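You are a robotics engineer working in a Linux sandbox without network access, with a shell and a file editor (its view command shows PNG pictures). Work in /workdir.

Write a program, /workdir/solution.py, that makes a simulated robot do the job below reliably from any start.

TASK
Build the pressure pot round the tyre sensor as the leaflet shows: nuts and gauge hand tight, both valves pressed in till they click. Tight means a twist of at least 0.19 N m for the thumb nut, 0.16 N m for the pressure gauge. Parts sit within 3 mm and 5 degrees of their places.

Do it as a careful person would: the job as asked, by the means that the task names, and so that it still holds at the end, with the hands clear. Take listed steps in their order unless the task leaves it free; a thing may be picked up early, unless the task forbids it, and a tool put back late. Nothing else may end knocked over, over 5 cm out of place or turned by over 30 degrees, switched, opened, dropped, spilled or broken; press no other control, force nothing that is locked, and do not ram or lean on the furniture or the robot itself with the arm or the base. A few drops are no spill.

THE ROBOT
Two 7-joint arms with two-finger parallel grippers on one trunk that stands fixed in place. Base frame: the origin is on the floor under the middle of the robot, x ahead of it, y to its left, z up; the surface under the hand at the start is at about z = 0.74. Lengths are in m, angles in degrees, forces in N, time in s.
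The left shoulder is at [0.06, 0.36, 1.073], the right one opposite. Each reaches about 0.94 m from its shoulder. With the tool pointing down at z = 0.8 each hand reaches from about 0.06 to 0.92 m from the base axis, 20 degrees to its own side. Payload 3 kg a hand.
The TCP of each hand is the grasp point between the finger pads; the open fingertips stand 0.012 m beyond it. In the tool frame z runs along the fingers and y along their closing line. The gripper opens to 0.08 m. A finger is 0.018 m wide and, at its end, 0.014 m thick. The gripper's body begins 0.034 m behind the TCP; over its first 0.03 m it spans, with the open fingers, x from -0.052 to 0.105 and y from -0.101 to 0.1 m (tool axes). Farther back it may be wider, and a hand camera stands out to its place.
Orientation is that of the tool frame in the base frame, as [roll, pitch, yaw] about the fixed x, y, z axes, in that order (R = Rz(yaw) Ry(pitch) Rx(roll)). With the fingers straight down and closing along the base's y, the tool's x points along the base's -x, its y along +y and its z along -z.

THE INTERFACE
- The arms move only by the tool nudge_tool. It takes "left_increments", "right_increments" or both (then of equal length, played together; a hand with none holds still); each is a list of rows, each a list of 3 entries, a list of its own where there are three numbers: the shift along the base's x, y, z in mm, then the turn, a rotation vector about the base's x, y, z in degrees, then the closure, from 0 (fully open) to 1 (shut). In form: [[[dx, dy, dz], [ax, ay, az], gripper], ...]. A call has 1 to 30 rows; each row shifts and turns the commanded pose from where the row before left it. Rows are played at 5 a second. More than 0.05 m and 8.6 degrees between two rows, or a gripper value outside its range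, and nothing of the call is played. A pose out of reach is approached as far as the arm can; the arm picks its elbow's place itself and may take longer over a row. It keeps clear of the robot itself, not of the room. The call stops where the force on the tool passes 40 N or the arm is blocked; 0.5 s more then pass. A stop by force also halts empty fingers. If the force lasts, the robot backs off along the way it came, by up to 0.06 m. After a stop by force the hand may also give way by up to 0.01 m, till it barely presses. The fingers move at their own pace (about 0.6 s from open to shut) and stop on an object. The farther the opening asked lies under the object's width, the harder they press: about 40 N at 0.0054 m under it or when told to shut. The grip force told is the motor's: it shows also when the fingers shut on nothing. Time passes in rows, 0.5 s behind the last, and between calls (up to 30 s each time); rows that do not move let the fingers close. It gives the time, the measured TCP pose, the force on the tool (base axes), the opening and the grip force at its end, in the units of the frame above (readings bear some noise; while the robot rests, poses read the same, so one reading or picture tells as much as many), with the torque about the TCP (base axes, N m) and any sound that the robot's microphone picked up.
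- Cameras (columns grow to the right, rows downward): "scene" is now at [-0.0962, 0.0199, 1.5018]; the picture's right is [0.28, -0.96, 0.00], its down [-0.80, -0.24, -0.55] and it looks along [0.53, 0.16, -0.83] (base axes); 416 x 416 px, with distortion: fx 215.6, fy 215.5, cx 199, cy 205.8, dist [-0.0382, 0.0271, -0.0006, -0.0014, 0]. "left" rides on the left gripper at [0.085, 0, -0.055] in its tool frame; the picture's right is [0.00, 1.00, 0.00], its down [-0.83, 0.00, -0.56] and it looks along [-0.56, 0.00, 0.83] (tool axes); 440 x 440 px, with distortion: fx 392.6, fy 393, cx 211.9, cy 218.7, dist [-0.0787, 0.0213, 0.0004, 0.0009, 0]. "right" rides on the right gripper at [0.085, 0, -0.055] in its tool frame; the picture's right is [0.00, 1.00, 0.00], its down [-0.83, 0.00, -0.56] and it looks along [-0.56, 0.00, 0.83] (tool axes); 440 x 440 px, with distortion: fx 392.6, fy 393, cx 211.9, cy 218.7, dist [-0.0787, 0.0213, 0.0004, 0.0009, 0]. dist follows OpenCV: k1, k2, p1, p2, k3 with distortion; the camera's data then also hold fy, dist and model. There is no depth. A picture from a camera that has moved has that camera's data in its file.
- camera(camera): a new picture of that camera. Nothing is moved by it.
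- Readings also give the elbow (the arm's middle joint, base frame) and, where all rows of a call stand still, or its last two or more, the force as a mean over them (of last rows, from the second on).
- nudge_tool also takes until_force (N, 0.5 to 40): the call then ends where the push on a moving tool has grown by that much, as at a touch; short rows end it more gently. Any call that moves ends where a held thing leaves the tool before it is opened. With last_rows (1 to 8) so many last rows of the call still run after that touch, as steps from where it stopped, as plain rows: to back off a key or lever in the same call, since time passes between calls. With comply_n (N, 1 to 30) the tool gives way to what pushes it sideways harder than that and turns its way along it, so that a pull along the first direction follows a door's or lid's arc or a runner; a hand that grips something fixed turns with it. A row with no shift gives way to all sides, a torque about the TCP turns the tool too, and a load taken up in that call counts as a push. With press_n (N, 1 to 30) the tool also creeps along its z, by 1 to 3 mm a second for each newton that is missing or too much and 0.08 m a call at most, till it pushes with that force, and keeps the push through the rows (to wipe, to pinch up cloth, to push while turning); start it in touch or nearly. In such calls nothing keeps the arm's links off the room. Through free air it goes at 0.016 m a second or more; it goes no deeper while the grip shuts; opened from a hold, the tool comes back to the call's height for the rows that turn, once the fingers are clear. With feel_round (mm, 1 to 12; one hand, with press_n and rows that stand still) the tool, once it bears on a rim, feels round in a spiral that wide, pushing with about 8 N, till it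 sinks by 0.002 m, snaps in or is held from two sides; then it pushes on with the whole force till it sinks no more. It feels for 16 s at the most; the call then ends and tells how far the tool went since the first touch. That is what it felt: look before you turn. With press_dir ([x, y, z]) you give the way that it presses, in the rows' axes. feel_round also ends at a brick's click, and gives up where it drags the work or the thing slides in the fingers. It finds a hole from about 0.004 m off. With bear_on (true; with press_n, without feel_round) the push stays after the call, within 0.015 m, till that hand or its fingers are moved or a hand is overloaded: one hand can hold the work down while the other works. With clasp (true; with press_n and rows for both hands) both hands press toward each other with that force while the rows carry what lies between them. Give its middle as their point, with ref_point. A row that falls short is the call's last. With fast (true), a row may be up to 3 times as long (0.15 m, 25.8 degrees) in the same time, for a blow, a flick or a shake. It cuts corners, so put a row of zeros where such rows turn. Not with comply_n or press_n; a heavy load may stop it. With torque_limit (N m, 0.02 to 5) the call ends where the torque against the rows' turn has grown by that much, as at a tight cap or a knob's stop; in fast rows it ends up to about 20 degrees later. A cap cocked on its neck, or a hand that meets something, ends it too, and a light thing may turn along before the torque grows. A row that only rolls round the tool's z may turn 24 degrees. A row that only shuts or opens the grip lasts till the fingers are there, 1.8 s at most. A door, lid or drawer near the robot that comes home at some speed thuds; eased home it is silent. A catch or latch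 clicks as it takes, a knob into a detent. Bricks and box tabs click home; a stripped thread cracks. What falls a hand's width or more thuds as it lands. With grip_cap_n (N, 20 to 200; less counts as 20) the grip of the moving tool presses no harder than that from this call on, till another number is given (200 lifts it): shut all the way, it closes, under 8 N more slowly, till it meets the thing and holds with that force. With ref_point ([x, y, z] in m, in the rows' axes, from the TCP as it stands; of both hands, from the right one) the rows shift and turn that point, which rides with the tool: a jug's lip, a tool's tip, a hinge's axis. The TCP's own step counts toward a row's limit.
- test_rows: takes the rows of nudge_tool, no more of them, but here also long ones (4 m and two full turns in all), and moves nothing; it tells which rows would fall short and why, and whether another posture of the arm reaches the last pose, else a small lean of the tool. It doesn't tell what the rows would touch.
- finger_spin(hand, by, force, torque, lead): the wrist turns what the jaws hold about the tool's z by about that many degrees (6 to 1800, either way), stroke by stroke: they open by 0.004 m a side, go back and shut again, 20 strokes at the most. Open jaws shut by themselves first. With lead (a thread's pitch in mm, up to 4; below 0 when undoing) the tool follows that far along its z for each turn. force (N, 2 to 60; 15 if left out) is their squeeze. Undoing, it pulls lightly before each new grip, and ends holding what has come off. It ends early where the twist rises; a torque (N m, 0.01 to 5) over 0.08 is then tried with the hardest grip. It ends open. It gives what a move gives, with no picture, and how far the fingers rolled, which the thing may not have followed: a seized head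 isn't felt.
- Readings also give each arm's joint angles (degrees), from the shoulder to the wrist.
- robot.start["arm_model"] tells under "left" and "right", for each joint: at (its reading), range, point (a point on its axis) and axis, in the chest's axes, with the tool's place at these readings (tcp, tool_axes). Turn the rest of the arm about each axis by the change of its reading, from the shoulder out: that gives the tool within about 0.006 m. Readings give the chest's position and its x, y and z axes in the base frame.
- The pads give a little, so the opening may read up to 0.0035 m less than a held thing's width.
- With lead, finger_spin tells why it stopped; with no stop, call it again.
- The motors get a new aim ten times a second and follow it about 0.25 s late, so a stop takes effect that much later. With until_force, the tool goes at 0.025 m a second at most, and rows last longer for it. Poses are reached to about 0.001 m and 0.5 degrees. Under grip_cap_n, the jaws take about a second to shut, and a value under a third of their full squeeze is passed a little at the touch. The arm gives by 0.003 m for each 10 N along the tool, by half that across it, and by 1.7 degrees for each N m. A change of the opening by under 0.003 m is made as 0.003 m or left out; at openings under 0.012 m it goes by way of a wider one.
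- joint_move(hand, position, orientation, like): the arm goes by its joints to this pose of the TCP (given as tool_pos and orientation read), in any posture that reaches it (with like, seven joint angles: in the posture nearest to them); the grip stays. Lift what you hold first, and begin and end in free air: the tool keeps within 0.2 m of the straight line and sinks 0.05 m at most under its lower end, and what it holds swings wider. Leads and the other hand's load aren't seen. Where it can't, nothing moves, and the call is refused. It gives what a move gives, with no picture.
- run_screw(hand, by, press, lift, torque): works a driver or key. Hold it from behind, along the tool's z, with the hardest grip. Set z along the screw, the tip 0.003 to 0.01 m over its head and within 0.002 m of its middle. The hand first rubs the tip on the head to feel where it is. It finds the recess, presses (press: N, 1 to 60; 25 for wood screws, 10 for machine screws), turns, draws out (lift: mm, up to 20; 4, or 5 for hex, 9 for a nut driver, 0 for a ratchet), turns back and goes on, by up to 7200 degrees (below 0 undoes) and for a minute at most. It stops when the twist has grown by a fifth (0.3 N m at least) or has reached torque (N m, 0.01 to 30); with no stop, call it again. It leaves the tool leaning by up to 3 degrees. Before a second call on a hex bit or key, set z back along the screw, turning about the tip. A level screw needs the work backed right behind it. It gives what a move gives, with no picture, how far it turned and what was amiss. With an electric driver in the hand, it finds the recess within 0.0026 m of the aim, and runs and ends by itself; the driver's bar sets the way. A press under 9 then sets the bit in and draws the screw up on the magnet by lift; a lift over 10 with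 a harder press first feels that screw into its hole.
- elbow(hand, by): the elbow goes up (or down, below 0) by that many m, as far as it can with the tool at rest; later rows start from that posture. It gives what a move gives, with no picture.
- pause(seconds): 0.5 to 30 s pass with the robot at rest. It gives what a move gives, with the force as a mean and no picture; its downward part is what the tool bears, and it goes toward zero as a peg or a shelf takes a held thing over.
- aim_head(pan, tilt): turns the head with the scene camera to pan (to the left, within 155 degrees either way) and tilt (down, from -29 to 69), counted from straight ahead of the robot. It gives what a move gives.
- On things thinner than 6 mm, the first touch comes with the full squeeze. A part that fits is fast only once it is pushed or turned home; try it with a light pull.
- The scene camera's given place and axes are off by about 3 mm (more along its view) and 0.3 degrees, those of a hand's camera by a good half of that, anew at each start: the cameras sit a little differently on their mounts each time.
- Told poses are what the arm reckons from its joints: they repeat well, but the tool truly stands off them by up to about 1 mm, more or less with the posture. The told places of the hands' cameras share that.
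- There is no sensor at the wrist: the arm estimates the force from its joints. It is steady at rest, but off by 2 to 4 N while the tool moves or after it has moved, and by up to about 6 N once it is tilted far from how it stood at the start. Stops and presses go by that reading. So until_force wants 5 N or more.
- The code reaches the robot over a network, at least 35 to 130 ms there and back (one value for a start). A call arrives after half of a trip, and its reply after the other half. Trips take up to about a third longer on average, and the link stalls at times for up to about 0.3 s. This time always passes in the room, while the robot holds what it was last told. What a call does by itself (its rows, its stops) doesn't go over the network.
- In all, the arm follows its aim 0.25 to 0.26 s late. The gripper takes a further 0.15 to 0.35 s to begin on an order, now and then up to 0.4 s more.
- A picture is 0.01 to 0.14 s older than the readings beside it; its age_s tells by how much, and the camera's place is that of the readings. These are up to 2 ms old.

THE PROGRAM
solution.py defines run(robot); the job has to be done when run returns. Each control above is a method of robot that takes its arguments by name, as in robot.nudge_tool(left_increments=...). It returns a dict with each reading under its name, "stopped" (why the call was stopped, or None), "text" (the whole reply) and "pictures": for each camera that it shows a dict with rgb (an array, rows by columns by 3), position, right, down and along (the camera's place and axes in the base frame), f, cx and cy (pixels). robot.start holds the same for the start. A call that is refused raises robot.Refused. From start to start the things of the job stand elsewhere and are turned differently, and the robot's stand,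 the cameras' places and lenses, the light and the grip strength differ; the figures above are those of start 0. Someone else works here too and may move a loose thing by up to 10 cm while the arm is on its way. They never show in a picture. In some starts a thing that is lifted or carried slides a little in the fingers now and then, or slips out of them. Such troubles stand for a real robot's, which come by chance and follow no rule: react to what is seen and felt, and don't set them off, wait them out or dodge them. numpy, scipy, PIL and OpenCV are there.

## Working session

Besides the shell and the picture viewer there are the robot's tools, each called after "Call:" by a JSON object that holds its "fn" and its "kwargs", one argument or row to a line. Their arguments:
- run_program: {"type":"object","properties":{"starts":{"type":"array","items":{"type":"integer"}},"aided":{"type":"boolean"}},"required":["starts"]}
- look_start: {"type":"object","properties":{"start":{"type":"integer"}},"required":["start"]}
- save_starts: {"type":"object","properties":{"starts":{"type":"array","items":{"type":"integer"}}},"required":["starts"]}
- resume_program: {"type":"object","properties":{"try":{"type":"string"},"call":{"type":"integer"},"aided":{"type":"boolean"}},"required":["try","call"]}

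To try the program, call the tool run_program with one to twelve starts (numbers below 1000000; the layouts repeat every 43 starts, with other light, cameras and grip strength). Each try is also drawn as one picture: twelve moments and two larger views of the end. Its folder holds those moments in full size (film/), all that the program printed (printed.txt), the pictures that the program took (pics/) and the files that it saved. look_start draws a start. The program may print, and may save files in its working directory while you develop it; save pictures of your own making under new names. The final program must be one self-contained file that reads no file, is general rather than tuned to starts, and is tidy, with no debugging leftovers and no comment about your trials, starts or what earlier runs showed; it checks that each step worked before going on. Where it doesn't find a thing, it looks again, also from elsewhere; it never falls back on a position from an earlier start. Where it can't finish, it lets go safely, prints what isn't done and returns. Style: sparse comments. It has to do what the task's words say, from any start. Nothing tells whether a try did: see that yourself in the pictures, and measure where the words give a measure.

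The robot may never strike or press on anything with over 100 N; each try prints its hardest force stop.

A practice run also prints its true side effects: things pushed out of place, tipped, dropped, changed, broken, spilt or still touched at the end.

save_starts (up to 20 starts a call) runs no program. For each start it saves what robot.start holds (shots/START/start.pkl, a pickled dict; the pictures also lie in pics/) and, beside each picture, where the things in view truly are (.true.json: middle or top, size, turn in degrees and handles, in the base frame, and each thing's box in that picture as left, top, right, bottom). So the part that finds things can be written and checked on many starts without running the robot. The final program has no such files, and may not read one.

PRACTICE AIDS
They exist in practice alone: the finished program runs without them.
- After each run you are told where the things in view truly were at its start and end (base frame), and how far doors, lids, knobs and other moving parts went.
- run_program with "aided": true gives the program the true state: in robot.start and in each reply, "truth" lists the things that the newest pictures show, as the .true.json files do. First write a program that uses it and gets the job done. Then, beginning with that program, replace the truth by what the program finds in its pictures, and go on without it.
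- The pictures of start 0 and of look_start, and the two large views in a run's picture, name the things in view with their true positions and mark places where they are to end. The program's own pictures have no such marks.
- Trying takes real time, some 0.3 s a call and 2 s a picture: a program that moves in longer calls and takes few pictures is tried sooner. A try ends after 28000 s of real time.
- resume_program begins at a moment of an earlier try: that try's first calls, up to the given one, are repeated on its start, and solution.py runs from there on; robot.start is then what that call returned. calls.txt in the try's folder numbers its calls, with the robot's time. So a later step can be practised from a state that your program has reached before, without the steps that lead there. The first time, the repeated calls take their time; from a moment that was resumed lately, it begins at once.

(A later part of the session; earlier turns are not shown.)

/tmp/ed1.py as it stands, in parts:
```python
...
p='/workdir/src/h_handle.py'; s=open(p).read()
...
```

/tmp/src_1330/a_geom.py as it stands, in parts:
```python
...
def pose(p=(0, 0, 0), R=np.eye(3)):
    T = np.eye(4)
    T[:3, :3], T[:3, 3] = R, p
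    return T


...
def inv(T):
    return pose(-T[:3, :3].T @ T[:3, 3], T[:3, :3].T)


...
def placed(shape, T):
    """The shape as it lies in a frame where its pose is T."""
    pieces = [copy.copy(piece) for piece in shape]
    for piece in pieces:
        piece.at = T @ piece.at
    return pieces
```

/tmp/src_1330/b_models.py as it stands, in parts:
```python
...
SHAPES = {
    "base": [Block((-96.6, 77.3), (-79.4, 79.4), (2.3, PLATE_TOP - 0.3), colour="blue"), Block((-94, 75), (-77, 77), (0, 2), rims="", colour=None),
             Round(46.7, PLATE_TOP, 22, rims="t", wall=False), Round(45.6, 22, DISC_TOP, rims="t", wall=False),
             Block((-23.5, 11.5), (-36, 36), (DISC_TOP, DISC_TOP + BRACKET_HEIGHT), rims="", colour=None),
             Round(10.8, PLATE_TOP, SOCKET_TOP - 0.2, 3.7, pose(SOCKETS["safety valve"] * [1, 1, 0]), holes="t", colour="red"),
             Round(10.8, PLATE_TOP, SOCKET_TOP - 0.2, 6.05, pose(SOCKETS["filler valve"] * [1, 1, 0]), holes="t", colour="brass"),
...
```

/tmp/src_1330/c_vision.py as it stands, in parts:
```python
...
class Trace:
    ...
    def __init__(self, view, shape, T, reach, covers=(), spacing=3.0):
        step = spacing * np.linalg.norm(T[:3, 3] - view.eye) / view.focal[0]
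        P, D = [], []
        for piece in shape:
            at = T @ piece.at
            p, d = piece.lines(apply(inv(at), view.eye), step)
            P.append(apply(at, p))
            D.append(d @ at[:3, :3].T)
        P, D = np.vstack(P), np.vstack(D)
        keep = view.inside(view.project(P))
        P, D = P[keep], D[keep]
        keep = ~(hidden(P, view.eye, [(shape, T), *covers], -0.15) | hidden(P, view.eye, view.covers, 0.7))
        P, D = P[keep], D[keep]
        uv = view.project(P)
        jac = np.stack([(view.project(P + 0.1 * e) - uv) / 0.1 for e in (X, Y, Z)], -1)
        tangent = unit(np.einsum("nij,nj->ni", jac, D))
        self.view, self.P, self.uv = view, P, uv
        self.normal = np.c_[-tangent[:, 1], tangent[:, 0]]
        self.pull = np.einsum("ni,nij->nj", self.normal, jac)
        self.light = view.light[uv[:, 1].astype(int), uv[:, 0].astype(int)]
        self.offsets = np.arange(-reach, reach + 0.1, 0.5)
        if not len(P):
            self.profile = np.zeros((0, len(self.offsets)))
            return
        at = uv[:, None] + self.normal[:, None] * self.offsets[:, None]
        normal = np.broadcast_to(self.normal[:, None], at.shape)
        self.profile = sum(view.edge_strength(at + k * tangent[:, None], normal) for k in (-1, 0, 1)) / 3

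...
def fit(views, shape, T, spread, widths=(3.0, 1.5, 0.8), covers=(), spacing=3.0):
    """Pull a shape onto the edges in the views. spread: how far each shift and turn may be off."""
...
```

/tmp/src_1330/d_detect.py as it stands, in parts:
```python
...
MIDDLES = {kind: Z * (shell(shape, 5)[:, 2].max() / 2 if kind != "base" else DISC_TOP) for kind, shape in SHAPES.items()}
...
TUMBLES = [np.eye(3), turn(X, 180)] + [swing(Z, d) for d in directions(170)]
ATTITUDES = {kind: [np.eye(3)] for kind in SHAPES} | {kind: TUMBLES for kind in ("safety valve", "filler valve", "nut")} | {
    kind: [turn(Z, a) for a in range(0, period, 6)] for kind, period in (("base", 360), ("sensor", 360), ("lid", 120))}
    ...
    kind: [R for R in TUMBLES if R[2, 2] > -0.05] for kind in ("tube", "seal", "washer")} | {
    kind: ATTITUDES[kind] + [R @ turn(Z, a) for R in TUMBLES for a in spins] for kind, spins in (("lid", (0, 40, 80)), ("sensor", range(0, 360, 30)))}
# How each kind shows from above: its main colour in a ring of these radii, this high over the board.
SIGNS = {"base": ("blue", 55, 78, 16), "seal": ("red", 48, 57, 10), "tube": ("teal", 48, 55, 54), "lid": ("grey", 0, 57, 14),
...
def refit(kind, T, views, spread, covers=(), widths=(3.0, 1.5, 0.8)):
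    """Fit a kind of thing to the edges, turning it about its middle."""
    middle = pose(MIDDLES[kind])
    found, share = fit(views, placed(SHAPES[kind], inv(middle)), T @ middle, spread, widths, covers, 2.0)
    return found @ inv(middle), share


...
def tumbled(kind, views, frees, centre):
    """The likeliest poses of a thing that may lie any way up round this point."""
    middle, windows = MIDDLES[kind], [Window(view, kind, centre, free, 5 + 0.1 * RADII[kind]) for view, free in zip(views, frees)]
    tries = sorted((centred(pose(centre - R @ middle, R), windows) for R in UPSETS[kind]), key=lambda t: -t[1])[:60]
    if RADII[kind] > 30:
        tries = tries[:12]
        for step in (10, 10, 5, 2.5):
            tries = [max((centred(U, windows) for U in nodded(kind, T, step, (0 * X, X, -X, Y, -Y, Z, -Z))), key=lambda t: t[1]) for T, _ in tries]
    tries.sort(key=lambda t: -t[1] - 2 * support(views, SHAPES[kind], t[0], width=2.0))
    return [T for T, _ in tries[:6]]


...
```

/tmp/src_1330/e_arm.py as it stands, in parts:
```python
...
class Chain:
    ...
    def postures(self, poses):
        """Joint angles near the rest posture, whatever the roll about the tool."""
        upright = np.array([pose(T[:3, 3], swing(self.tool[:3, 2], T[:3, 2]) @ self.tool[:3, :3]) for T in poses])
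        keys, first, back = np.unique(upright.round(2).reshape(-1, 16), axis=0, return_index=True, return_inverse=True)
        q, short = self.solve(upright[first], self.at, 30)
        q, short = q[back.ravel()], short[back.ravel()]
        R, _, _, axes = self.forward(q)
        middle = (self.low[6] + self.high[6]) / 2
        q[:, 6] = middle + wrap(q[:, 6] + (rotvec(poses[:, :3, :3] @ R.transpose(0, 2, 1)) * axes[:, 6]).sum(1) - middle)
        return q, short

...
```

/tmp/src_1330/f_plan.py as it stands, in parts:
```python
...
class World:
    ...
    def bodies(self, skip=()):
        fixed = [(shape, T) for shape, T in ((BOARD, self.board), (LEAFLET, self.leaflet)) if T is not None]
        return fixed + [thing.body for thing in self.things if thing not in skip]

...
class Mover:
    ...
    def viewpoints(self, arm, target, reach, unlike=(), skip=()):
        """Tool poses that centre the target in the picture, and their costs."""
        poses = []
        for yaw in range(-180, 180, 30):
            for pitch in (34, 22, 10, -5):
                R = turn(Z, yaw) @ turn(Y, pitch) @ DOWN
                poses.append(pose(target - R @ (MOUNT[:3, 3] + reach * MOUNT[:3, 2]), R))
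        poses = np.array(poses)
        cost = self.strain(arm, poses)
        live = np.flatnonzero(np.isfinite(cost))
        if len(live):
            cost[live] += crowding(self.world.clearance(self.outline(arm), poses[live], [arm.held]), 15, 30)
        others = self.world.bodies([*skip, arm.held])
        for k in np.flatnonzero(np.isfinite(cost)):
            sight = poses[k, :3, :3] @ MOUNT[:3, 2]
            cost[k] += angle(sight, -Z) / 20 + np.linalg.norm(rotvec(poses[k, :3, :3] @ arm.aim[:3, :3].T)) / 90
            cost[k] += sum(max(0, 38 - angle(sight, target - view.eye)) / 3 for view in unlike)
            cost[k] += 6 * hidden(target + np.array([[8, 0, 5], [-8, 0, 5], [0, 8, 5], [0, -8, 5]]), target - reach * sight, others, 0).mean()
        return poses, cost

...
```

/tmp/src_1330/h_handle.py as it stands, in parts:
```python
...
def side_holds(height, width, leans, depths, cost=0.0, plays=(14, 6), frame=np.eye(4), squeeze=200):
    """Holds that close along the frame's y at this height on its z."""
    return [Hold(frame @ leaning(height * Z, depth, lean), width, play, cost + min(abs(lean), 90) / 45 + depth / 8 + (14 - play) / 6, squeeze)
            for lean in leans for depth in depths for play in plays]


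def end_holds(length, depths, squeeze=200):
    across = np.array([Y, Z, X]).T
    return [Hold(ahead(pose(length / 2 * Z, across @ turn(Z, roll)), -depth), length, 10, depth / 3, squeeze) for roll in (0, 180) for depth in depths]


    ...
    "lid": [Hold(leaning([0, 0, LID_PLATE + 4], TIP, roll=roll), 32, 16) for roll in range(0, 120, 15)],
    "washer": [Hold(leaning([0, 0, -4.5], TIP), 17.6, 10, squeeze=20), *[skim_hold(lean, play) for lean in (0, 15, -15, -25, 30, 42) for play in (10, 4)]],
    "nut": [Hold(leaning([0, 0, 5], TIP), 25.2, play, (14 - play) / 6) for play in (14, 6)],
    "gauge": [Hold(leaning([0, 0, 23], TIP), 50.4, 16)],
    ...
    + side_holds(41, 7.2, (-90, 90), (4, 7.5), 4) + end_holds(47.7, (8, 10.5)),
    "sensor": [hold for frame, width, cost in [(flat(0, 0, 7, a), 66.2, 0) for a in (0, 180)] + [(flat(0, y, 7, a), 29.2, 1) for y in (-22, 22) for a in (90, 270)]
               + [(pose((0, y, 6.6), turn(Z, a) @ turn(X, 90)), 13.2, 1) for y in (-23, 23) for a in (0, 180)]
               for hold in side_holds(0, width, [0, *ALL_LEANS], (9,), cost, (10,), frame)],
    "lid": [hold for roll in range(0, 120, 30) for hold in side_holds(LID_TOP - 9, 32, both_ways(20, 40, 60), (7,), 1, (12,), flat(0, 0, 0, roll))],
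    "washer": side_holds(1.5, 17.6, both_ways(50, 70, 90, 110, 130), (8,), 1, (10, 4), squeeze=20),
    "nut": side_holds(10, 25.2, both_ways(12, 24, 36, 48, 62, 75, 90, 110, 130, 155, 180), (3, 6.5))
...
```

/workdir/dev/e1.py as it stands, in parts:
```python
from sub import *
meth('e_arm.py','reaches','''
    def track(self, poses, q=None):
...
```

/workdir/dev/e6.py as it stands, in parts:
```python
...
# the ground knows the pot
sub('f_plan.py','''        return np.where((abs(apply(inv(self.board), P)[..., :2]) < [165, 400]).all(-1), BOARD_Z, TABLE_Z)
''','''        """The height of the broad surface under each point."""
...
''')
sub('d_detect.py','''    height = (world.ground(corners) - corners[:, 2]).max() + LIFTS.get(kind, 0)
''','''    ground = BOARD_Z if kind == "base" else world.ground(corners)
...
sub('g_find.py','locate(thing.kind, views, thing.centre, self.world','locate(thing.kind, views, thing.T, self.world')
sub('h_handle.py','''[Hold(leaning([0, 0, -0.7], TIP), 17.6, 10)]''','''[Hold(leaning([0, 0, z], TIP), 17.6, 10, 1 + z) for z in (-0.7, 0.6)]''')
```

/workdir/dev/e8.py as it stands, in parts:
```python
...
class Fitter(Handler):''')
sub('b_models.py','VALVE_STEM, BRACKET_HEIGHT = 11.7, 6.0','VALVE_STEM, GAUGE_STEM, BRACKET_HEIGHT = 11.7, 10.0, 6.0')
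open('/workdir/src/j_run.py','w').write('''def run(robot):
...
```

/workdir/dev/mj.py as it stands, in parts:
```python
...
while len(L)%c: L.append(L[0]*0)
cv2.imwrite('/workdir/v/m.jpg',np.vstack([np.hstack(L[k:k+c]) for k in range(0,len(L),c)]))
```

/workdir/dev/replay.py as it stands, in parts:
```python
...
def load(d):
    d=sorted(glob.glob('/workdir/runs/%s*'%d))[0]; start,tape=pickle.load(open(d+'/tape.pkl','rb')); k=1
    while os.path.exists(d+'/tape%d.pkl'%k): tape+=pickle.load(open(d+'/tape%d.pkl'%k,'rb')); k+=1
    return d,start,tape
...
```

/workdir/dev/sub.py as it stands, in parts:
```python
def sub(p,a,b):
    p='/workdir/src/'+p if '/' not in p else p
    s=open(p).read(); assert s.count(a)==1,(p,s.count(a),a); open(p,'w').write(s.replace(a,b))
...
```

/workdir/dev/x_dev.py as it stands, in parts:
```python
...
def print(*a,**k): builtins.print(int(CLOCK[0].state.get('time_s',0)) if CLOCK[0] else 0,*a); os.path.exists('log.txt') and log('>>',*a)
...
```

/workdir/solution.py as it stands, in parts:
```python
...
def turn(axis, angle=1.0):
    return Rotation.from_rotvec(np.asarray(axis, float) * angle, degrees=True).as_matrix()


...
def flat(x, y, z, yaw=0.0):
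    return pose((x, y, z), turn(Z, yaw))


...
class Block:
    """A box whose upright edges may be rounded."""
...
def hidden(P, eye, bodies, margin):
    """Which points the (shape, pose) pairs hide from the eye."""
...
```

```bash
cd /workdir/dev; export PYTHONPATH=.:$PYTHONPATH; python3 build.py --final; cp ../solution.py /tmp/before.py; cat > /tmp/tidy.py <<'E'
from sub import *
sub('e_arm.py','keys, first, back = np.unique','_, first, back = np.unique')
sub('c_vision.py','        self.view, self.P, self.uv = view, P, uv\n','        self.view, self.P = view, P\n        self.uv = uv  #D\n')
sub('b_models.py','colour="blue"), Block((-94, 75)','colour="blue"),\n             Block((-94, 75)')
sub('d_detect.py','''    kind: ATTITUDES[kind] + [R @ turn(Z, a) for R in TUMBLES for a in spins] for kind, spins in''','''    kind: ATTITUDES[kind] + [R @ turn(Z, a) for R in TUMBLES for a in spins]
    for kind, spins in''')
sub('d_detect.py','''key=lambda t: t[1]) for T, _ in tries]''','''key=lambda t: t[1])
                     for T, _ in tries]''')
sub('f_plan.py','''            cost[k] += 6 * hidden(target + np.array([[8, 0, 5], [-8, 0, 5], [0, 8, 5], [0, -8, 5]]), target - reach * sight, others, 0).mean()''',
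'''            cost[k] += 6 * hidden(marks, target - reach * sight, others, 0).mean()''')
sub('f_plan.py','''        others = self.world.bodies([*skip, arm.held])
''','''        others, marks = self.world.bodies([*skip, arm.held]), target + np.array([[8, 0, 5], [-8, 0, 5], [0, 8, 5], [0, -8, 5]])
''')
sub('h_handle.py','''lean), width, play, cost + min(abs(lean), 90) / 45''','''lean), width, play,
                 cost + min(abs(lean), 90) / 45''')
sub('h_handle.py','''depth / 3, squeeze) for roll in (0, 180) for depth in depths]''','''depth / 3, squeeze)
            for roll in (0, 180) for depth in depths]''')
sub('h_handle.py','''squeeze=20), *[skim_hold''','''squeeze=20),
               *[skim_hold''')
sub('h_handle.py','''for a in (0, 180)] + [(flat(0, y, 7, a), 29.2, 1)''','''for a in (0, 180)]
               + [(flat(0, y, 7, a), 29.2, 1)''')
sub('h_handle.py','''"lid": [hold for roll in range(0, 120, 30) for hold in''','''"lid": [hold for roll in range(0, 120, 30)
            for hold in''')
E
python3 /tmp/tidy.py; python3 build.py --final; python3 /tmp/lint.py; diff /tmp/before.py ../solution.py; cd /tmp; python3 -c "
import importlib.util,time
t=time.time();s=importlib.util.spec_from_file_location('s','/workdir/solution.py');m=importlib.util.module_from_spec(s);s.loader.exec_module(m);print('import ok',time.time()-t)"; ls /workdir/runs | sed 's/.*start//' | sort -n | uniq | tr '\n' ' '; python3 -c "
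import random;random.seed(20261225);print([(s,s%43) for s in random.sample(range(1000,999999),16)])"
```

```text
unused top []
unused local lines {'eye'}
unused local lines {'eye'}
unused local check_seat {'seat'}
attrs never read []
max line 140 0
triple blank 0
253c253,254
<     "base": [Block((-96.6, 77.3), (-79.4, 79.4), (2.3, PLATE_TOP - 0.3), colour="blue"), Block((-94, 75), (-77, 77), (0, 2), rims="", colour=None),
---
>     "base": [Block((-96.6, 77.3), (-79.4, 79.4), (2.3, PLATE_TOP - 0.3), colour="blue"),
>              Block((-94, 75), (-77, 77), (0, 2), rims="", colour=None),
399c400
<         self.view, self.P, self.uv = view, P, uv
---
>         self.view, self.P = view, P
604c605,606
<     kind: ATTITUDES[kind] + [R @ turn(Z, a) for R in TUMBLES for a in spins] for kind, spins in (("lid", (0, 40, 80)), ("sensor", range(0, 360, 30)))}
---
>     kind: ATTITUDES[kind] + [R @ turn(Z, a) for R in TUMBLES for a in spins]
>     for kind, spins in (("lid", (0, 40, 80)), ("sensor", range(0, 360, 30)))}
691c693,694
<             tries = [max((centred(U, windows) for U in nodded(kind, T, step, (0 * X, X, -X, Y, -Y, Z, -Z))), key=lambda t: t[1]) for T, _ in tries]
---
>             tries = [max((centred(U, windows) for U in nodded(kind, T, step, (0 * X, X, -X, Y, -Y, Z, -Z))), key=lambda t: t[1])
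>                      for T, _ in tries]
886c889
<         keys, first, back = np.unique(upright.round(2).reshape(-1, 16), axis=0, return_index=True, return_inverse=True)
---
>         _, first, back = np.unique(upright.round(2).reshape(-1, 16), axis=0, return_index=True, return_inverse=True)
1275c1278
<         others = self.world.bodies([*skip, arm.held])
---
>         others, marks = self.world.bodies([*skip, arm.held]), target + np.array([[8, 0, 5], [-8, 0, 5], [0, 8, 5], [0, -8, 5]])
1280c1283
<             cost[k] += 6 * hidden(target + np.array([[8, 0, 5], [-8, 0, 5], [0, 8, 5], [0, -8, 5]]), target - reach * sight, others, 0).mean()
---
>             cost[k] += 6 * hidden(marks, target - reach * sight, others, 0).mean()
1454c1457,1458
<     return [Hold(frame @ leaning(height * Z, depth, lean), width, play, cost + min(abs(lean), 90) / 45 + depth / 8 + (14 - play) / 6, squeeze)
---
>     return [Hold(frame @ leaning(height * Z, depth, lean), width, play,
>                  cost + min(abs(lean), 90) / 45 + depth / 8 + (14 - play) / 6, squeeze)
1460c1464,1465
<     return [Hold(ahead(pose(length / 2 * Z, across @ turn(Z, roll)), -depth), length, 10, depth / 3, squeeze) for roll in (0, 180) for depth in depths]
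---
>     return [Hold(ahead(pose(length / 2 * Z, across @ turn(Z, roll)), -depth), length, 10, depth / 3, squeeze)
>             for roll in (0, 180) for depth in depths]
1494c1499,1500
<     "washer": [Hold(leaning([0, 0, -4.5], TIP), 17.6, 10, squeeze=20), *[skim_hold(lean, play) for lean in (0, 15, -15, -25, 30, 42) for play in (10, 4)]],
---
>     "washer": [Hold(leaning([0, 0, -4.5], TIP), 17.6, 10, squeeze=20),
>                *[skim_hold(lean, play) for lean in (0, 15, -15, -25, 30, 42) for play in (10, 4)]],
1504c1510,1511
<     "sensor": [hold for frame, width, cost in [(flat(0, 0, 7, a), 66.2, 0) for a in (0, 180)] + [(flat(0, y, 7, a), 29.2, 1) for y in (-22, 22) for a in (90, 270)]
---
>     "sensor": [hold for frame, width, cost in [(flat(0, 0, 7, a), 66.2, 0) for a in (0, 180)]
>                + [(flat(0, y, 7, a), 29.2, 1) for y in (-22, 22) for a in (90, 270)]
1507c1514,1515
<     "lid": [hold for roll in range(0, 120, 30) for hold in side_holds(LID_TOP - 9, 32, both_ways(20, 40, 60), (7,), 1, (12,), flat(0, 0, 0, roll))],
---
>     "lid": [hold for roll in range(0, 120, 30)
>             for hold in side_holds(LID_TOP - 9, 32, both_ways(20, 40, 60), (7,), 1, (12,), flat(0, 0, 0, roll))],
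import ok 0.6917872428894043
0 1 3 4 5 6 7 10 11 12 13 14 16 17 18 21 22 24 25 26 27 30 31 34 37 38 41 44 45 48 50 51 52 53 54 56 59 61 65 76 80 83 84 87 88 91 95 96 99 104 107 110 119 122 126 132 133 138 150 [(935679, 42), (413889, 14), (978334, 41), (934720, 29), (786490, 20), (95169, 10), (272309, 33), (801522, 2), (179845, 19), (322872, 28), (178304, 26), (670579, 37), (84188, 37), (367173, 39), (615041, 12), (268242, 8)]
```

Call:
{"fn": "run_program", "kwargs": {
  "starts": [935679,413889,978334,934720]
}}

```text
start 935679: the program ran to its end; ended at 1506 s after 634 calls; force stops 0; side effects: none; picture: runs/046_start935679/film.png
truly, at the start (base frame, m): pot base middle [0.602, 0.046, 0.804], turned -90.0 degrees; sealed tyre sensor middle [0.465, 0.182, 0.764], turned 158.0 degrees; rubber seal middle [0.699, 0.376, 0.761], turned -90.0 degrees; pot tube middle [0.679, 0.214, 0.778], turned 84.0 degrees; rubber seal middle [0.549, 0.377, 0.761], turned -90.0 degrees; pot lid middle [0.698, -0.145, 0.773], turned -90.0 degrees; thick washer middle [0.576, -0.104, 0.76], turned -90.0 degrees; thick washer middle [0.575, -0.159, 0.76], turned -90.0 degrees; thick washer middle [0.575, -0.214, 0.76], turned -90.0 degrees; thumb nut middle [0.5, -0.064, 0.758], turned 60.0 degrees; thumb nut middle [0.552, 0.161, 0.758], turned -52.0 degrees; thumb nut middle [0.453, -0.058, 0.758], turned -166.0 degrees; pressure gauge middle [0.704, -0.285, 0.776], turned -90.0 degrees; filler valve middle [0.481, -0.319, 0.76], turned 93.0 degrees; safety valve middle [0.603, -0.251, 0.76], turned 170.0 degrees; beige parts board middle [0.612, 0.046, 0.753], turned -90.0 degrees
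truly, at the end (base frame, m): pot base middle [0.603, 0.045, 0.804], turned -91.0 degrees; sealed tyre sensor middle [0.625, 0.045, 0.79], turned -91.0 degrees; rubber seal middle [0.609, 0.046, 0.829], turned -180.0 degrees; pot tube middle [0.612, 0.046, 0.799], turned 11.0 degrees; rubber seal middle [0.612, 0.046, 0.769], turned -134.0 degrees; pot lid middle [0.609, 0.051, 0.846], turned 29.0 degrees; thick washer middle [0.673, 0.044, 0.841], turned -106.0 degrees; thick washer middle [0.583, 0.098, 0.841], turned 171.0 degrees; thick washer middle [0.581, -0.008, 0.841], turned -99.0 degrees; thumb nut middle [0.582, 0.098, 0.85], turned 111.0 degrees; thumb nut middle [0.581, -0.008, 0.85], turned 35.0 degrees; thumb nut middle [0.673, 0.044, 0.85], turned 173.0 degrees; pressure gauge middle [0.613, 0.044, 0.87], turned 31.0 degrees; filler valve middle [0.535, 0.101, 0.793], turned 170.0 degrees; safety valve middle [0.533, -0.009, 0.788], turned 135.0 degrees
sensor: the sensor slipped out of the fingers
sensor: the sensor does not sit in its place
nut: tightened with 0.35 N m
nut: tightened with 0.28 N m
nut: tightened with 0.29 N m
gauge: tightened with 0.29 N m
The pot is built.

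start 413889: the program ran to its end; ended at 1550 s after 656 calls; force stops 1, the hardest at 40 N; side effects: none; picture: runs/046_start413889/film.png
truly, at the start (base frame, m): pot base middle [0.606, 0.09, 0.804], turned -90.0 degrees; sealed tyre sensor middle [0.453, 0.216, 0.764], turned 27.0 degrees; rubber seal middle [0.7, 0.42, 0.761], turned -90.0 degrees; pot tube middle [0.703, 0.261, 0.778], turned -76.0 degrees; rubber seal middle [0.55, 0.42, 0.761], turned -90.0 degrees; pot lid middle [0.703, -0.1, 0.773], turned -90.0 degrees; thick washer middle [0.58, -0.115, 0.76], turned -90.0 degrees; thick washer middle [0.58, -0.17, 0.76], turned -90.0 degrees; thumb nut middle [0.594, 0.21, 0.758], turned -58.0 degrees; thumb nut middle [0.437, 0.058, 0.75], turned 174.0 degrees; thumb nut middle [0.478, -0.237, 0.758], turned 69.0 degrees; pressure gauge middle [0.71, -0.24, 0.776], turned -90.0 degrees; filler valve middle [0.512, -0.171, 0.76], turned -45.0 degrees; safety valve middle [0.467, -0.018, 0.76], turned -165.0 degrees; beige parts board middle [0.615, 0.09, 0.753], turned -90.0 degrees
truly, at the end (base frame, m): pot base middle [0.606, 0.09, 0.804], turned -90.0 degrees; rubber seal middle [0.614, 0.091, 0.829], turned -11.0 degrees; pot tube middle [0.616, 0.09, 0.799], turned -173.0 degrees; rubber seal middle [0.616, 0.09, 0.769], turned -150.0 degrees; pot lid middle [0.612, 0.083, 0.846], turned 150.0 degrees; thick washer middle [0.584, 0.037, 0.841], turned -128.0 degrees; thumb nut middle [0.585, 0.037, 0.85], turned 135.0 degrees; pressure gauge middle [0.616, 0.09, 0.87], turned 18.0 degrees; safety valve middle [0.537, 0.035, 0.788], turned -175.0 degrees
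nut: tightened with 0.50 N m
nut: tightened with 0.35 N m
nut: tightened with 0.41 N m
gauge: tightened with 0.24 N m
The pot is built.

start 978334: the program ran to its end; ended at 1752 s after 753 calls; force stops 0; side effects: none; picture: runs/046_start978334/film.png
truly, at the start (base frame, m): pot base middle [0.655, 0.04, 0.804], turned -90.0 degrees; sealed tyre sensor middle [0.498, 0.1, 0.764], turned -131.0 degrees; rubber seal middle [0.75, 0.37, 0.761], turned -90.0 degrees; pot tube middle [0.745, 0.225, 0.778], turned -90.0 degrees; rubber seal middle [0.6, 0.37, 0.761], turned -90.0 degrees; pot lid middle [0.753, -0.15, 0.773], turned -90.0 degrees; thick washer middle [0.63, -0.11, 0.76], turned -90.0 degrees; thick washer middle [0.63, -0.165, 0.76], turned -90.0 degrees; thick washer middle [0.63, -0.22, 0.76], turned -90.0 degrees; thumb nut middle [0.527, -0.051, 0.758], turned 113.0 degrees; thumb nut middle [0.541, -0.117, 0.758], turned -23.0 degrees; thumb nut middle [0.574, -0.317, 0.758], turned 96.0 degrees; pressure gauge middle [0.695, -0.335, 0.771], turned -82.0 degrees; filler valve middle [0.663, -0.122, 0.76], turned -11.0 degrees; safety valve middle [0.537, -0.28, 0.76], turned -44.0 degrees; beige parts board middle [0.665, 0.04, 0.753], turned -90.0 degrees
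truly, at the end (base frame, m): pot base middle [0.655, 0.04, 0.804], turned -90.0 degrees; sealed tyre sensor middle [0.677, 0.039, 0.79], turned -90.0 degrees; rubber seal middle [0.665, 0.041, 0.829], turned -30.0 degrees; pot tube middle [0.665, 0.04, 0.799], turned -38.0 degrees; rubber seal middle [0.664, 0.04, 0.769], turned -128.0 degrees; pot lid middle [0.673, 0.039, 0.846], turned -90.0 degrees; thick washer middle [0.634, -0.013, 0.841], turned -68.0 degrees; thick washer middle [0.635, 0.092, 0.841], turned -159.0 degrees; thick washer middle [0.726, 0.04, 0.841], turned 159.0 degrees; thumb nut middle [0.635, 0.093, 0.85], turned 116.0 degrees; thumb nut middle [0.726, 0.039, 0.85], turned -7.0 degrees; thumb nut middle [0.634, -0.013, 0.85], turned -163.0 degrees; pressure gauge middle [0.665, 0.039, 0.87], turned 18.0 degrees; filler valve middle [0.587, 0.095, 0.793], turned 41.0 degrees; safety valve middle [0.586, -0.015, 0.788], turned -99.0 degrees
filler valve: the filler valve slipped out of the fingers
seal: the seal slipped out of the fingers
seal: the seal slipped out of the fingers
seal: the seal slipped out of the fingers
nut: the nut slipped out of the fingers
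nut: tightened with 0.39 N m
nut: tightened with 0.40 N m
nut: tightened with 0.51 N m
gauge: tightened with 0.33 N m
The pot is built.

start 934720: the program ran to its end; ended at 1493 s after 612 calls; force stops 0; side effects: none; picture: runs/046_start934720/film.png
truly, at the start (base frame, m): pot base middle [0.532, 0.102, 0.804], turned -90.0 degrees; sealed tyre sensor middle [0.384, 0.232, 0.764], turned 106.0 degrees; rubber seal middle [0.629, 0.431, 0.761], turned -90.0 degrees; pot tube middle [0.623, 0.286, 0.778], turned -90.0 degrees; rubber seal middle [0.479, 0.432, 0.761], turned -90.0 degrees; pot lid middle [0.628, -0.089, 0.773], turned -90.0 degrees; thick washer middle [0.505, -0.048, 0.76], turned -90.0 degrees; thick washer middle [0.504, -0.103, 0.76], turned -90.0 degrees; thick washer middle [0.504, -0.158, 0.76], turned -90.0 degrees; thumb nut middle [0.4, -0.023, 0.758], turned -34.0 degrees; thumb nut middle [0.551, -0.183, 0.758], turned 166.0 degrees; thumb nut middle [0.424, -0.132, 0.758], turned 159.0 degrees; pressure gauge middle [0.633, -0.229, 0.776], turned -90.0 degrees; filler valve middle [0.467, -0.165, 0.76], turned 128.0 degrees; safety valve middle [0.47, -0.258, 0.76], turned -122.0 degrees; beige parts board middle [0.541, 0.101, 0.753], turned -90.0 degrees
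truly, at the end (base frame, m): pot base middle [0.53, 0.102, 0.804], turned -90.0 degrees; sealed tyre sensor middle [0.552, 0.101, 0.79], turned -90.0 degrees; rubber seal middle [0.538, 0.103, 0.829], turned -103.0 degrees; pot tube middle [0.539, 0.102, 0.799], turned 6.0 degrees; rubber seal middle [0.54, 0.102, 0.769], turned -149.0 degrees; pot lid middle [0.536, 0.095, 0.846], turned 150.0 degrees; thick washer middle [0.509, 0.155, 0.841], turned -75.0 degrees; thick washer middle [0.601, 0.102, 0.841], turned -75.0 degrees; thick washer middle [0.509, 0.049, 0.841], turned 21.0 degrees; thumb nut middle [0.509, 0.155, 0.85], turned 67.0 degrees; thumb nut middle [0.509, 0.049, 0.85], turned -149.0 degrees; thumb nut middle [0.601, 0.102, 0.85], turned -77.0 degrees; pressure gauge middle [0.54, 0.102, 0.87], turned -22.0 degrees; filler valve middle [0.462, 0.157, 0.793], turned 172.0 degrees; safety valve middle [0.462, 0.047, 0.788], turned -169.0 degrees
the nut has been moved
nut: tightened with 0.61 N m
nut: tightened with 0.48 N m
nut: tightened with 0.37 N m
gauge: tightened with 0.31 N m
The pot is built.
```

```bash
cd /workdir/runs/046_start935679; ls | head -20; ls pics | wc -l; ls pics | head -8; head -c 1500 calls.txt; echo; cat pics/$(ls pics | grep json | sed -n 20p); echo; cat ../../dev/off.py; cat printed.txt | cut -c1-300
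```

```text
calls.txt
film
film.png
pics
printed.txt
solution.py
260
000_left.json
000_left.png
000_right.json
000_right.png
000_scene.json
000_scene.png
005_scene.json
005_scene.png
1 2.0 s nudge_tool
2 4.2 s nudge_tool
3 5.4 s aim_head
4 5.5 s camera
5 8.0 s nudge_tool
6 8.1 s camera
7 9.7 s nudge_tool
8 9.8 s camera
9 11.8 s nudge_tool
10 11.9 s camera
11 13.6 s nudge_tool
12 13.7 s camera
13 16.6 s nudge_tool
14 19.4 s nudge_tool
15 19.5 s camera
16 21.9 s nudge_tool
17 22.0 s camera
18 23.9 s nudge_tool
19 24.0 s camera
20 26.3 s nudge_tool
21 26.4 s camera
22 43.9 s nudge_tool
23 44.0 s camera
24 46.3 s nudge_tool
25 46.5 s camera
26 57.3 s nudge_tool
27 57.4 s camera
28 60.7 s nudge_tool
29 60.8 s camera
30 67.1 s nudge_tool
31 67.2 s camera
32 68.8 s nudge_tool
33 69.8 s nudge_tool
34 72.2 s nudge_tool
35 73.7 s nudge_tool
36 74.5 s nudge_tool
37 75.5 s nudge_tool
38 76.7 s nudge_tool
39 78.1 s nudge_tool
40 82.8 s nudge_tool
41 82.9 s camera
42 83.9 s nudge_tool
43 84.0 s camera
44 85.1 s nudge_tool
45 85.9 s nudge_tool
46 88.1 s nudge_tool
47 105.3 s nudge_tool
48 106.9 s nudge_tool
49 108.0 s nudge_tool
50 109.0 s nudge_tool
51 109.8 s nudge_tool
52 111.4 s nudge_tool
53 114.6 s nudge_tool
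54 114.7 s camera
55 116.5 s nudge_tool
56 117.3 s nudge_tool
57 118.1 s nudge_tool
58 118.9 s nudge_tool
59 119.7 s nudge_tool
60 120.5 s nudge_tool
61 122.6 s nudge_tool
62 124.0 s nudge_tool
63 125.3 s nudge_tool
64 126.5 s nudge_tool
65 127.7 s nudge_tool
66 128.9 s nudge_tool
67 130.5 s nudge_tool
68 131.9 s nudge_tool
69 143.2 s nudge_tool
70 145.6 s nudge_tool
71 145.7 s camera
72 148.9 s nudge_tool
73 149.0 s camera
74 155.1 s nudge_tool
75 155.2 s ca
{"position": [0.6061, 0.0351, 0.8982], "right": [0.4987, -0.8667, -0.0032], "down": [-0.7143, -0.4131, 0.5649], "along": [-0.491, -0.2795, -0.8252], "f": 392.6, "cx": 211.9, "cy": 218.7, "fy": 393.0, "dist": [-0.0787, 0.0213, 0.0004, 0.0009, 0], "model": "radial", "age_s": 0.022}
"offline job from a kept state, with the current sources"
from replay import *
import glob
def job(run,name,cls='Builder'):
    g={}; src='\n\n'.join(open(f).read() for f in sorted(glob.glob('/workdir/src/*.py'))+['/workdir/dev/x_dev.py']); exec(compile(src,'src','exec'),g)
    d,start,tape=load(run)
    class R: pass
    r=R(); r.start=dict(start); r.start.setdefault('time_s',0)
    if 'chest position' not in r.start: r.start.update([x for n,k,x in tape if isinstance(x,dict) and 'time_s' in x][0])
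    return g,g['restore'](r,g[cls],d+'/'+name+'.pkl')
def views(g,j,run,*ts):
    "the hand views of a run nearest to these times"
    d,start,tape=load(run); st=start; out=[]
    for n,a,r in tape:
        if isinstance(r,str): continue
        if 'time_s' in r: st=r
        if n=='camera' and a['camera']!='scene': out.append((st,a['camera'],r['pictures'][a['camera']]))
    if not ts: return [o[0]['time_s'] for o in out]
    V=[]
    for t in ts:
        st,h,p=min(out,key=lambda o:abs(o[0]['time_s']-t)); j.link.state=st; V.append(g['View'](p,j.arms[h=='left']))
    return V
sensor: the sensor slipped out of the fingers
sensor: the sensor does not sit in its place
nut: tightened with 0.35 N m
nut: tightened with 0.28 N m
nut: tightened with 0.29 N m
gauge: tightened with 0.29 N m
The pot is built.
```

```bash
cd /workdir/dev; cat > fin.py <<'E'
"views of a final-build run, from its pics folder"
import json,glob,os,numpy as np,cv2
def world(run):
    g={}; src='\n\n'.join(open(f).read() for f in sorted(glob.glob('/workdir/src/*.py'))+['/workdir/dev/x_dev.py']); exec(compile(src,'src','exec'),g)
    d='/workdir/runs/'+run; times={int(l.split()[0]):float(l.split()[1]) for l in open(d+'/calls.txt') if l[0].isdigit()}
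    class A: pass
    arms={}
    for h in('left','right'): a=arms[h]=A(); a.name=h; a.opening=80.; a.mount=g['MOUNT']; a.tint=None
    P={}
    for f in sorted(glob.glob(d+'/pics/*.json')):
        n,h=os.path.basename(f)[:-5].split('_')[:2]
        if h in arms and int(n): P[int(n)]=(h,f)
    def view(n):
        h,f=P[n]; p=json.load(open(f)); p['rgb']=cv2.imread(f[:-5]+'.png')[...,::-1]; return g['View'](p,arms[h])
    for h,a in arms.items():
        a.mount=max((g['find_mount'](view(n)) for n in sorted(P)[:8] if P[n][0]==h),key=lambda x:x[1])[0]
    return g,P,view,times
E
cat > /tmp/m1.py <<'E'
from fin import *
import sys
g,P,view,times=world('046_start935679')
ims=[]
ns=sorted(P); print([(n,times.get(n)) for n in ns])
sel=[n for n in ns if 380<times.get(n,0)<680][:40]
for n in sel:
    im=cv2.resize(view(n).rgb[...,::-1].astype(np.uint8),(200,200)); cv2.putText(im,'%d %d'%(n,times[n]),(2,14),0,.5,(0,255,255),1); ims.append(im)
while len(ims)%8: ims.append(ims[0]*0)
cv2.imwrite('/workdir/v/m.jpg',np.vstack([np.hstack(ims[k:k+8]) for k in range(0,len(ims),8)]))
E
export PYTHONPATH=.:$PYTHONPATH; OFFLINE=1 python3 /tmp/m1.py | cut -c1-1800
```

```text
[(7, 9.7), (9, 11.8), (12, 13.7), (14, 19.4), (18, 23.9), (20, 26.3), (22, 43.9), (25, 46.5), (28, 60.7), (30, 67.1), (33, 69.8), (35, 73.7), (38, 76.7), (50, 109.0), (53, 114.6), (66, 128.9), (87, 171.5), (89, 173.3), (92, 176.8), (103, 198.6), (105, 200.2), (119, 222.5), (137, 248.7), (139, 252.1), (142, 256.6), (159, 306.2), (161, 309.4), (164, 311.8), (166, 313.7), (169, 319.2), (171, 321.4), (175, 327.5), (177, 339.5), (180, 349.2), (191, 364.7), (193, 368.8), (201, 378.1), (203, 379.9), (207, 385.2), (210, 388.8), (213, 394.6), (223, 410.8), (225, 413.0), (232, 422.2), (243, 438.9), (246, 443.6), (248, 445.5),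 (250, 450.7), (252, 452.8), (263, 473.0), (265, 474.2), (271, 480.2), (280, 489.4), (282, 492.0), (284, 494.1), (286, 496.0), (288, 505.6), (299, 519.1), (301, 522.3), (307, 530.5), (320, 549.9), (322, 557.6), (325, 561.3), (327, 563.3), (329, 565.7), (340, 579.1), (342, 580.8), (344, 584.2), (357, 617.5), (359, 619.6), (361, 622.0), (363, 623.9), (365, 627.1), (375, 639.9), (377, 643.7), (389, 660.5), (391, 661.9), (396, 669.1), (399, 673.5), (402, 676.5), (412, 687.8), (414, 690.2), (424, 704.2), (426, 708.0), (428, 709.6), (430, 712.5), (432, 715.8), (443, 728.9), (445, 731.4), (456, 893.7), (458, 897.8), (460, 902.0), (462, 907.6), (464, 913.6), (475, 932.5), (477, 937.1), (499, 1109.6), (501, 1111.5), (503, 1115.1), (505, 1118.3), (508, 1124.5), (510, 1128.6), (512, 1130.8), (514, 1133.4), (523, 1146.1), (525, 1148.9), (547, 1320.8), (549, 1325.1), (551, 1327.0), (553, 1329.6), (555, 1331.5), (565, 1346.6), (567, 1348.5), (589, 1374.9), (591, 1378.1), (593, 1380.3), (606, 1397.9), (622, 1488.3), (636, None), (638, None), (640, None), (650, None), (652, None), (671, None), (673, None), (675, None)]
```

```bash
cd /workdir/dev; cat > /tmp/m1.py <<'E'
from fin import *
import sys
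g,P,view,times=world(sys.argv[1])
ims=[]
ns=sorted(P)
sel=[n for n in ns if int(sys.argv[2])<=n<=int(sys.argv[3])][:48]
for n in sel:
    im=cv2.resize(view(n).rgb[...,::-1].astype(np.uint8),(200,200)); cv2.putText(im,'%d'%(n),(2,14),0,.5,(0,255,255),1); ims.append(im)
while len(ims)%8: ims.append(ims[0]*0)
cv2.imwrite('/workdir/v/m.jpg',np.vstack([np.hstack(ims[k:k+8]) for k in range(0,len(ims),8)]))
E
export PYTHONPATH=.:$PYTHONPATH; OFFLINE=1 python3 /tmp/m1.py 046_start935679 260 520
```

```text
(no output)
```

View /workdir/v/m.jpg

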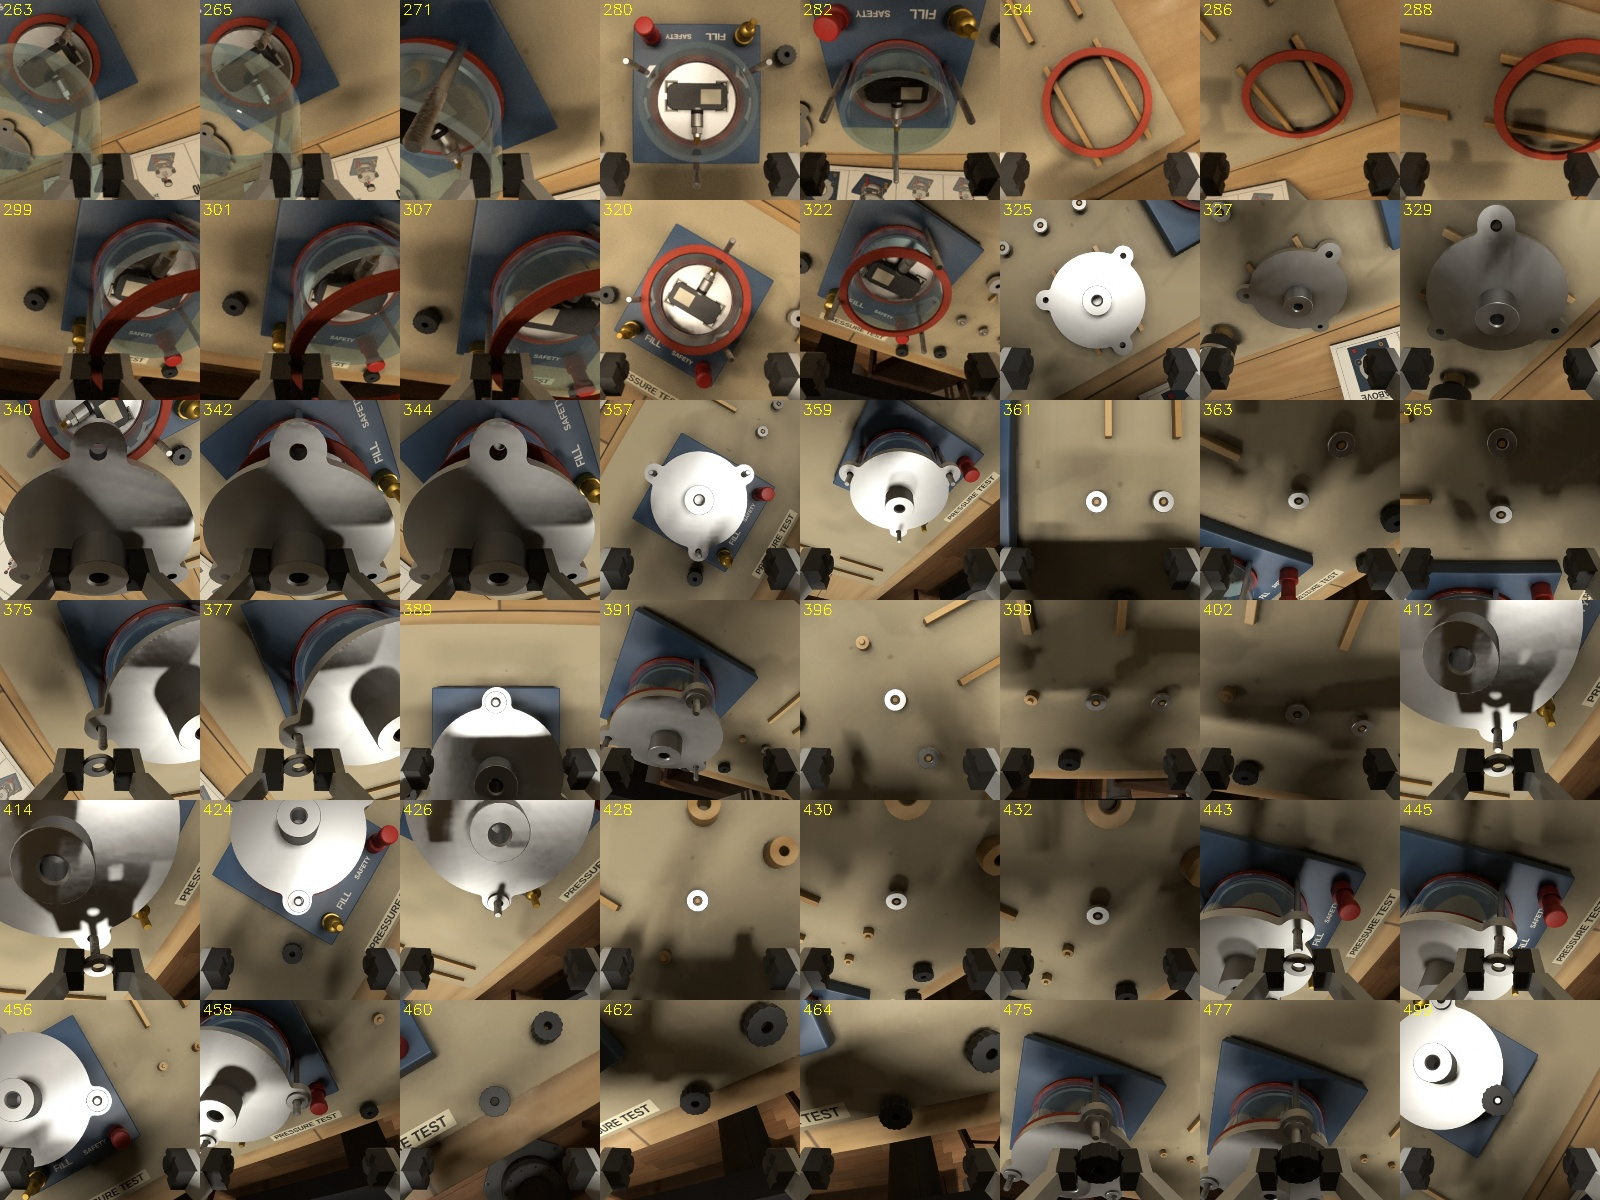

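```bash
cd /workdir/dev; cat > /tmp/m2.py <<'E'
from fin import *
g,P,view,times=world('046_start935679'); globals().update({k:v for k,v in g.items() if k not in('world','view','times','P')})
B0=flat(612.5,45.5,751,-.5)
def basefit(V,cov):
    m=pose(MIDDLES['base']); T,s=fit(V,placed(SHAPES['base'],inv(m)),B0@m,[2,2,1,.05,.05,1],(4,2,1.2,.8),cov,2); return T@inv(m),s
for ns in [(280,282),(320,322),(320,),(322,),(357,359),(389,391),(456,458),(499,501),(547,549),(589,591),(636,638),(671,673)]:
    V=[view(n) for n in ns if n in P]
    lid=[(SHAPES['lid'],B0@pose(81*Z))] if ns[0]>350 else []
    cov=[(SHAPES['seal'],B0@pose(16*Z))]+lid+([(SHAPES['seal'],B0@pose(76*Z))] if ns[0]>300 else [])
    B,s=basefit(V,cov); print(ns,'base',r1(s,2),six(B))
    for kind,z in(('seal',16),('tube',21),('seal',76),('lid',81)):
        if z>70 and ns[0]<300 or z==81 and not lid: continue
        c=[(SHAPES['base'],B)]+(lid if kind!='lid' else [])
        T,s=max((refit(kind,B@pose((dx,0,z)),V,[1.5,1.5,.7,.5,.5,2],c,(3,2,1.2,.8)) for dx in(0,-3)),key=lambda f:f[1]); print('    ',kind,z,r1(s,2),six(inv(B@pose(z*Z))@T)[:5])
    if ns==(320,322):
        T,s=refit('seal',B@pose(76*Z),V,[1.5,1.5,2,2,2,2],[(SHAPES['base'],B)],(4,3,2,1.2,.8)); print('  as inspect',six(inv(B@pose(76*Z))@T))
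        cv2.imwrite('/workdir/v/m.jpg',np.hstack([cv2.resize(v.rgb[...,::-1].astype(np.uint8),None,fx=2,fy=2,interpolation=cv2.INTER_CUBIC) for v in V]))
E
export PYTHONPATH=.:$PYTHONPATH; OFFLINE=1 python3 /tmp/m2.py
```

```text
0 (280, 282) base 0.64 [610.6, 45.7, 750.4, -0.1, 0.2, -0.5]
0      seal 16 0.47 [0.0, 0.8, 0.1, -0.2, 0.0]
0      tube 21 0.43 [-0.5, 0.9, 0.5, 0.2, 0.3]
0 (320, 322) base 0.5 [610.8, 46.5, 749.7, 0.0, -0.1, -0.5]
0      seal 16 0.51 [0.2, 1.4, -0.7, -0.9, 0.8]
0      tube 21 0.37 [-0.3, 1.8, 2.2, 0.9, -1.0]
0      seal 76 0.56 [-0.8, 1.5, 0.2, -0.1, 0.3]
0   as inspect [-0.8, 1.5, 0.2, -0.1, 0.3, 0.0]
0 (320,) base 0.7 [610.9, 46.2, 750.5, 0.1, -0.0, -0.5]
0      seal 16 0.44 [-0.3, 1.4, -0.3, -0.1, -0.1]
0      tube 21 0.45 [-0.7, 2.0, 1.5, 1.1, -0.1]
0      seal 76 0.65 [-0.8, 1.0, 0.4, 0.3, -0.0]
0 (322,) base 0.58 [611.4, 47.5, 750.4, 0.1, -0.1, -0.4]
0      seal 16 0.55 [-0.6, 0.8, -1.0, -0.7, 0.2]
0      tube 21 0.39 [-1.0, 0.9, 1.4, 0.4, -1.2]
0      seal 76 0.75 [-1.1, 1.0, 0.0, 0.1, 0.1]
0 (357, 359) base 0.66 [611.9, 46.3, 750.6, -0.0, -0.0, -0.4]
0      seal 16 0.62 [0.3, 0.4, -0.1, 0.4, 0.1]
0      tube 21 0.69 [-0.2, 0.5, 0.0, -0.0, -0.2]
0      seal 76 0.88 [-0.2, 0.8, 0.1, -0.0, -0.0]
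0      lid 81 0.77 [0.3, -0.6, 0.5, 0.0, 0.0]
0 (389, 391) base 0.68 [611.3, 46.3, 749.8, 0.1, -0.1, -0.5]
0      seal 16 0.62 [0.7, 0.7, 0.3, 0.0, 0.1]
0      tube 21 0.63 [-0.1, 0.6, -0.4, -0.4, 0.3]
0      seal 76 0.87 [-2.7, 0.1, 0.2, 0.4, 0.2]
0      lid 81 0.74 [1.0, -0.4, 0.8, -0.1, 0.1]
0 (456, 458) base 0.63 [611.7, 46.0, 750.3, -0.0, -0.0, -0.5]
0      seal 16 0.67 [0.1, 0.5, -0.4, 0.7, 0.4]
0      tube 21 0.76 [-0.2, 0.6, 0.4, -0.1, -0.1]
0      seal 76 0.75 [-1.6, 0.8, -0.3, 0.5, 0.6]
0      lid 81 0.65 [0.3, -0.4, 0.6, 0.3, 0.0]
0 (499, 501) base 0.72 [611.5, 45.7, 750.9, 0.0, 0.0, -0.5]
0      seal 16 0.0 [0.0, 0.0, 0.0, 0.0, 0.0]
0      tube 21 0.0 [0.0, 0.0, 0.0, 0.0, 0.0]
0      seal 76 0.0 [0.0, 0.0, 0.0, 0.0, 0.0]
0      lid 81 0.69 [1.1, -0.4, 0.4, 0.1, 0.7]
0 (547, 549) base 0.69 [612.3, 45.8, 750.3, 0.0, 0.0, -0.7]
0      seal 16 0.51 [-1.3, -0.6, 0.0, 0.0, 0.0]
0      tube 21 0.84 [-3.0, 0.0, -0.0, 0.2, 0.2]
0      seal 76 0.81 [-3.0, 1.2, 0.0, 0.0, 0.0]
0      lid 81 0.7 [0.3, -0.7, 0.3, -0.0, -0.0]
0 (589, 591) base 0.56 [611.7, 44.7, 749.9, -0.0, 0.0, -0.8]
0      seal 16 0.58 [-0.1, 0.7, 1.0, -0.3, 0.0]
0      tube 21 0.67 [-0.3, 0.9, 0.8, 0.6, 0.4]
0      seal 76 0.45 [-2.2, -1.0, 0.0, -0.7, -0.1]
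0      lid 81 0.58 [0.5, -0.8, 0.6, -0.2, 0.1]
0 (636, 638) base 0.66 [613.6, 42.3, 749.8, 0.0, 0.0, -1.7]
0      seal 16 0.0 [0.0, 0.0, 0.0, 0.0, 0.0]
0      tube 21 0.0 [0.0, 0.0, 0.0, 0.0, 0.0]
0      seal 76 0.0 [0.0, 0.0, 0.0, 0.0, 0.0]
0      lid 81 0.0 [0.0, 0.0, 0.0, 0.0, 0.0]
0 (671, 673) base 0.62 [612.5, 44.9, 750.5, 0.0, -0.0, -1.0]
0      seal 16 0.72 [0.1, 0.4, -0.3, 0.5, 0.3]
0      tube 21 0.66 [-0.3, 0.5, -0.3, 0.1, -0.3]
0      seal 76 0.48 [-2.9, 0.3, 0.7, -0.5, -0.1]
0      lid 81 0.49 [0.4, -0.7, 0.4, 0.2, 0.1]
```

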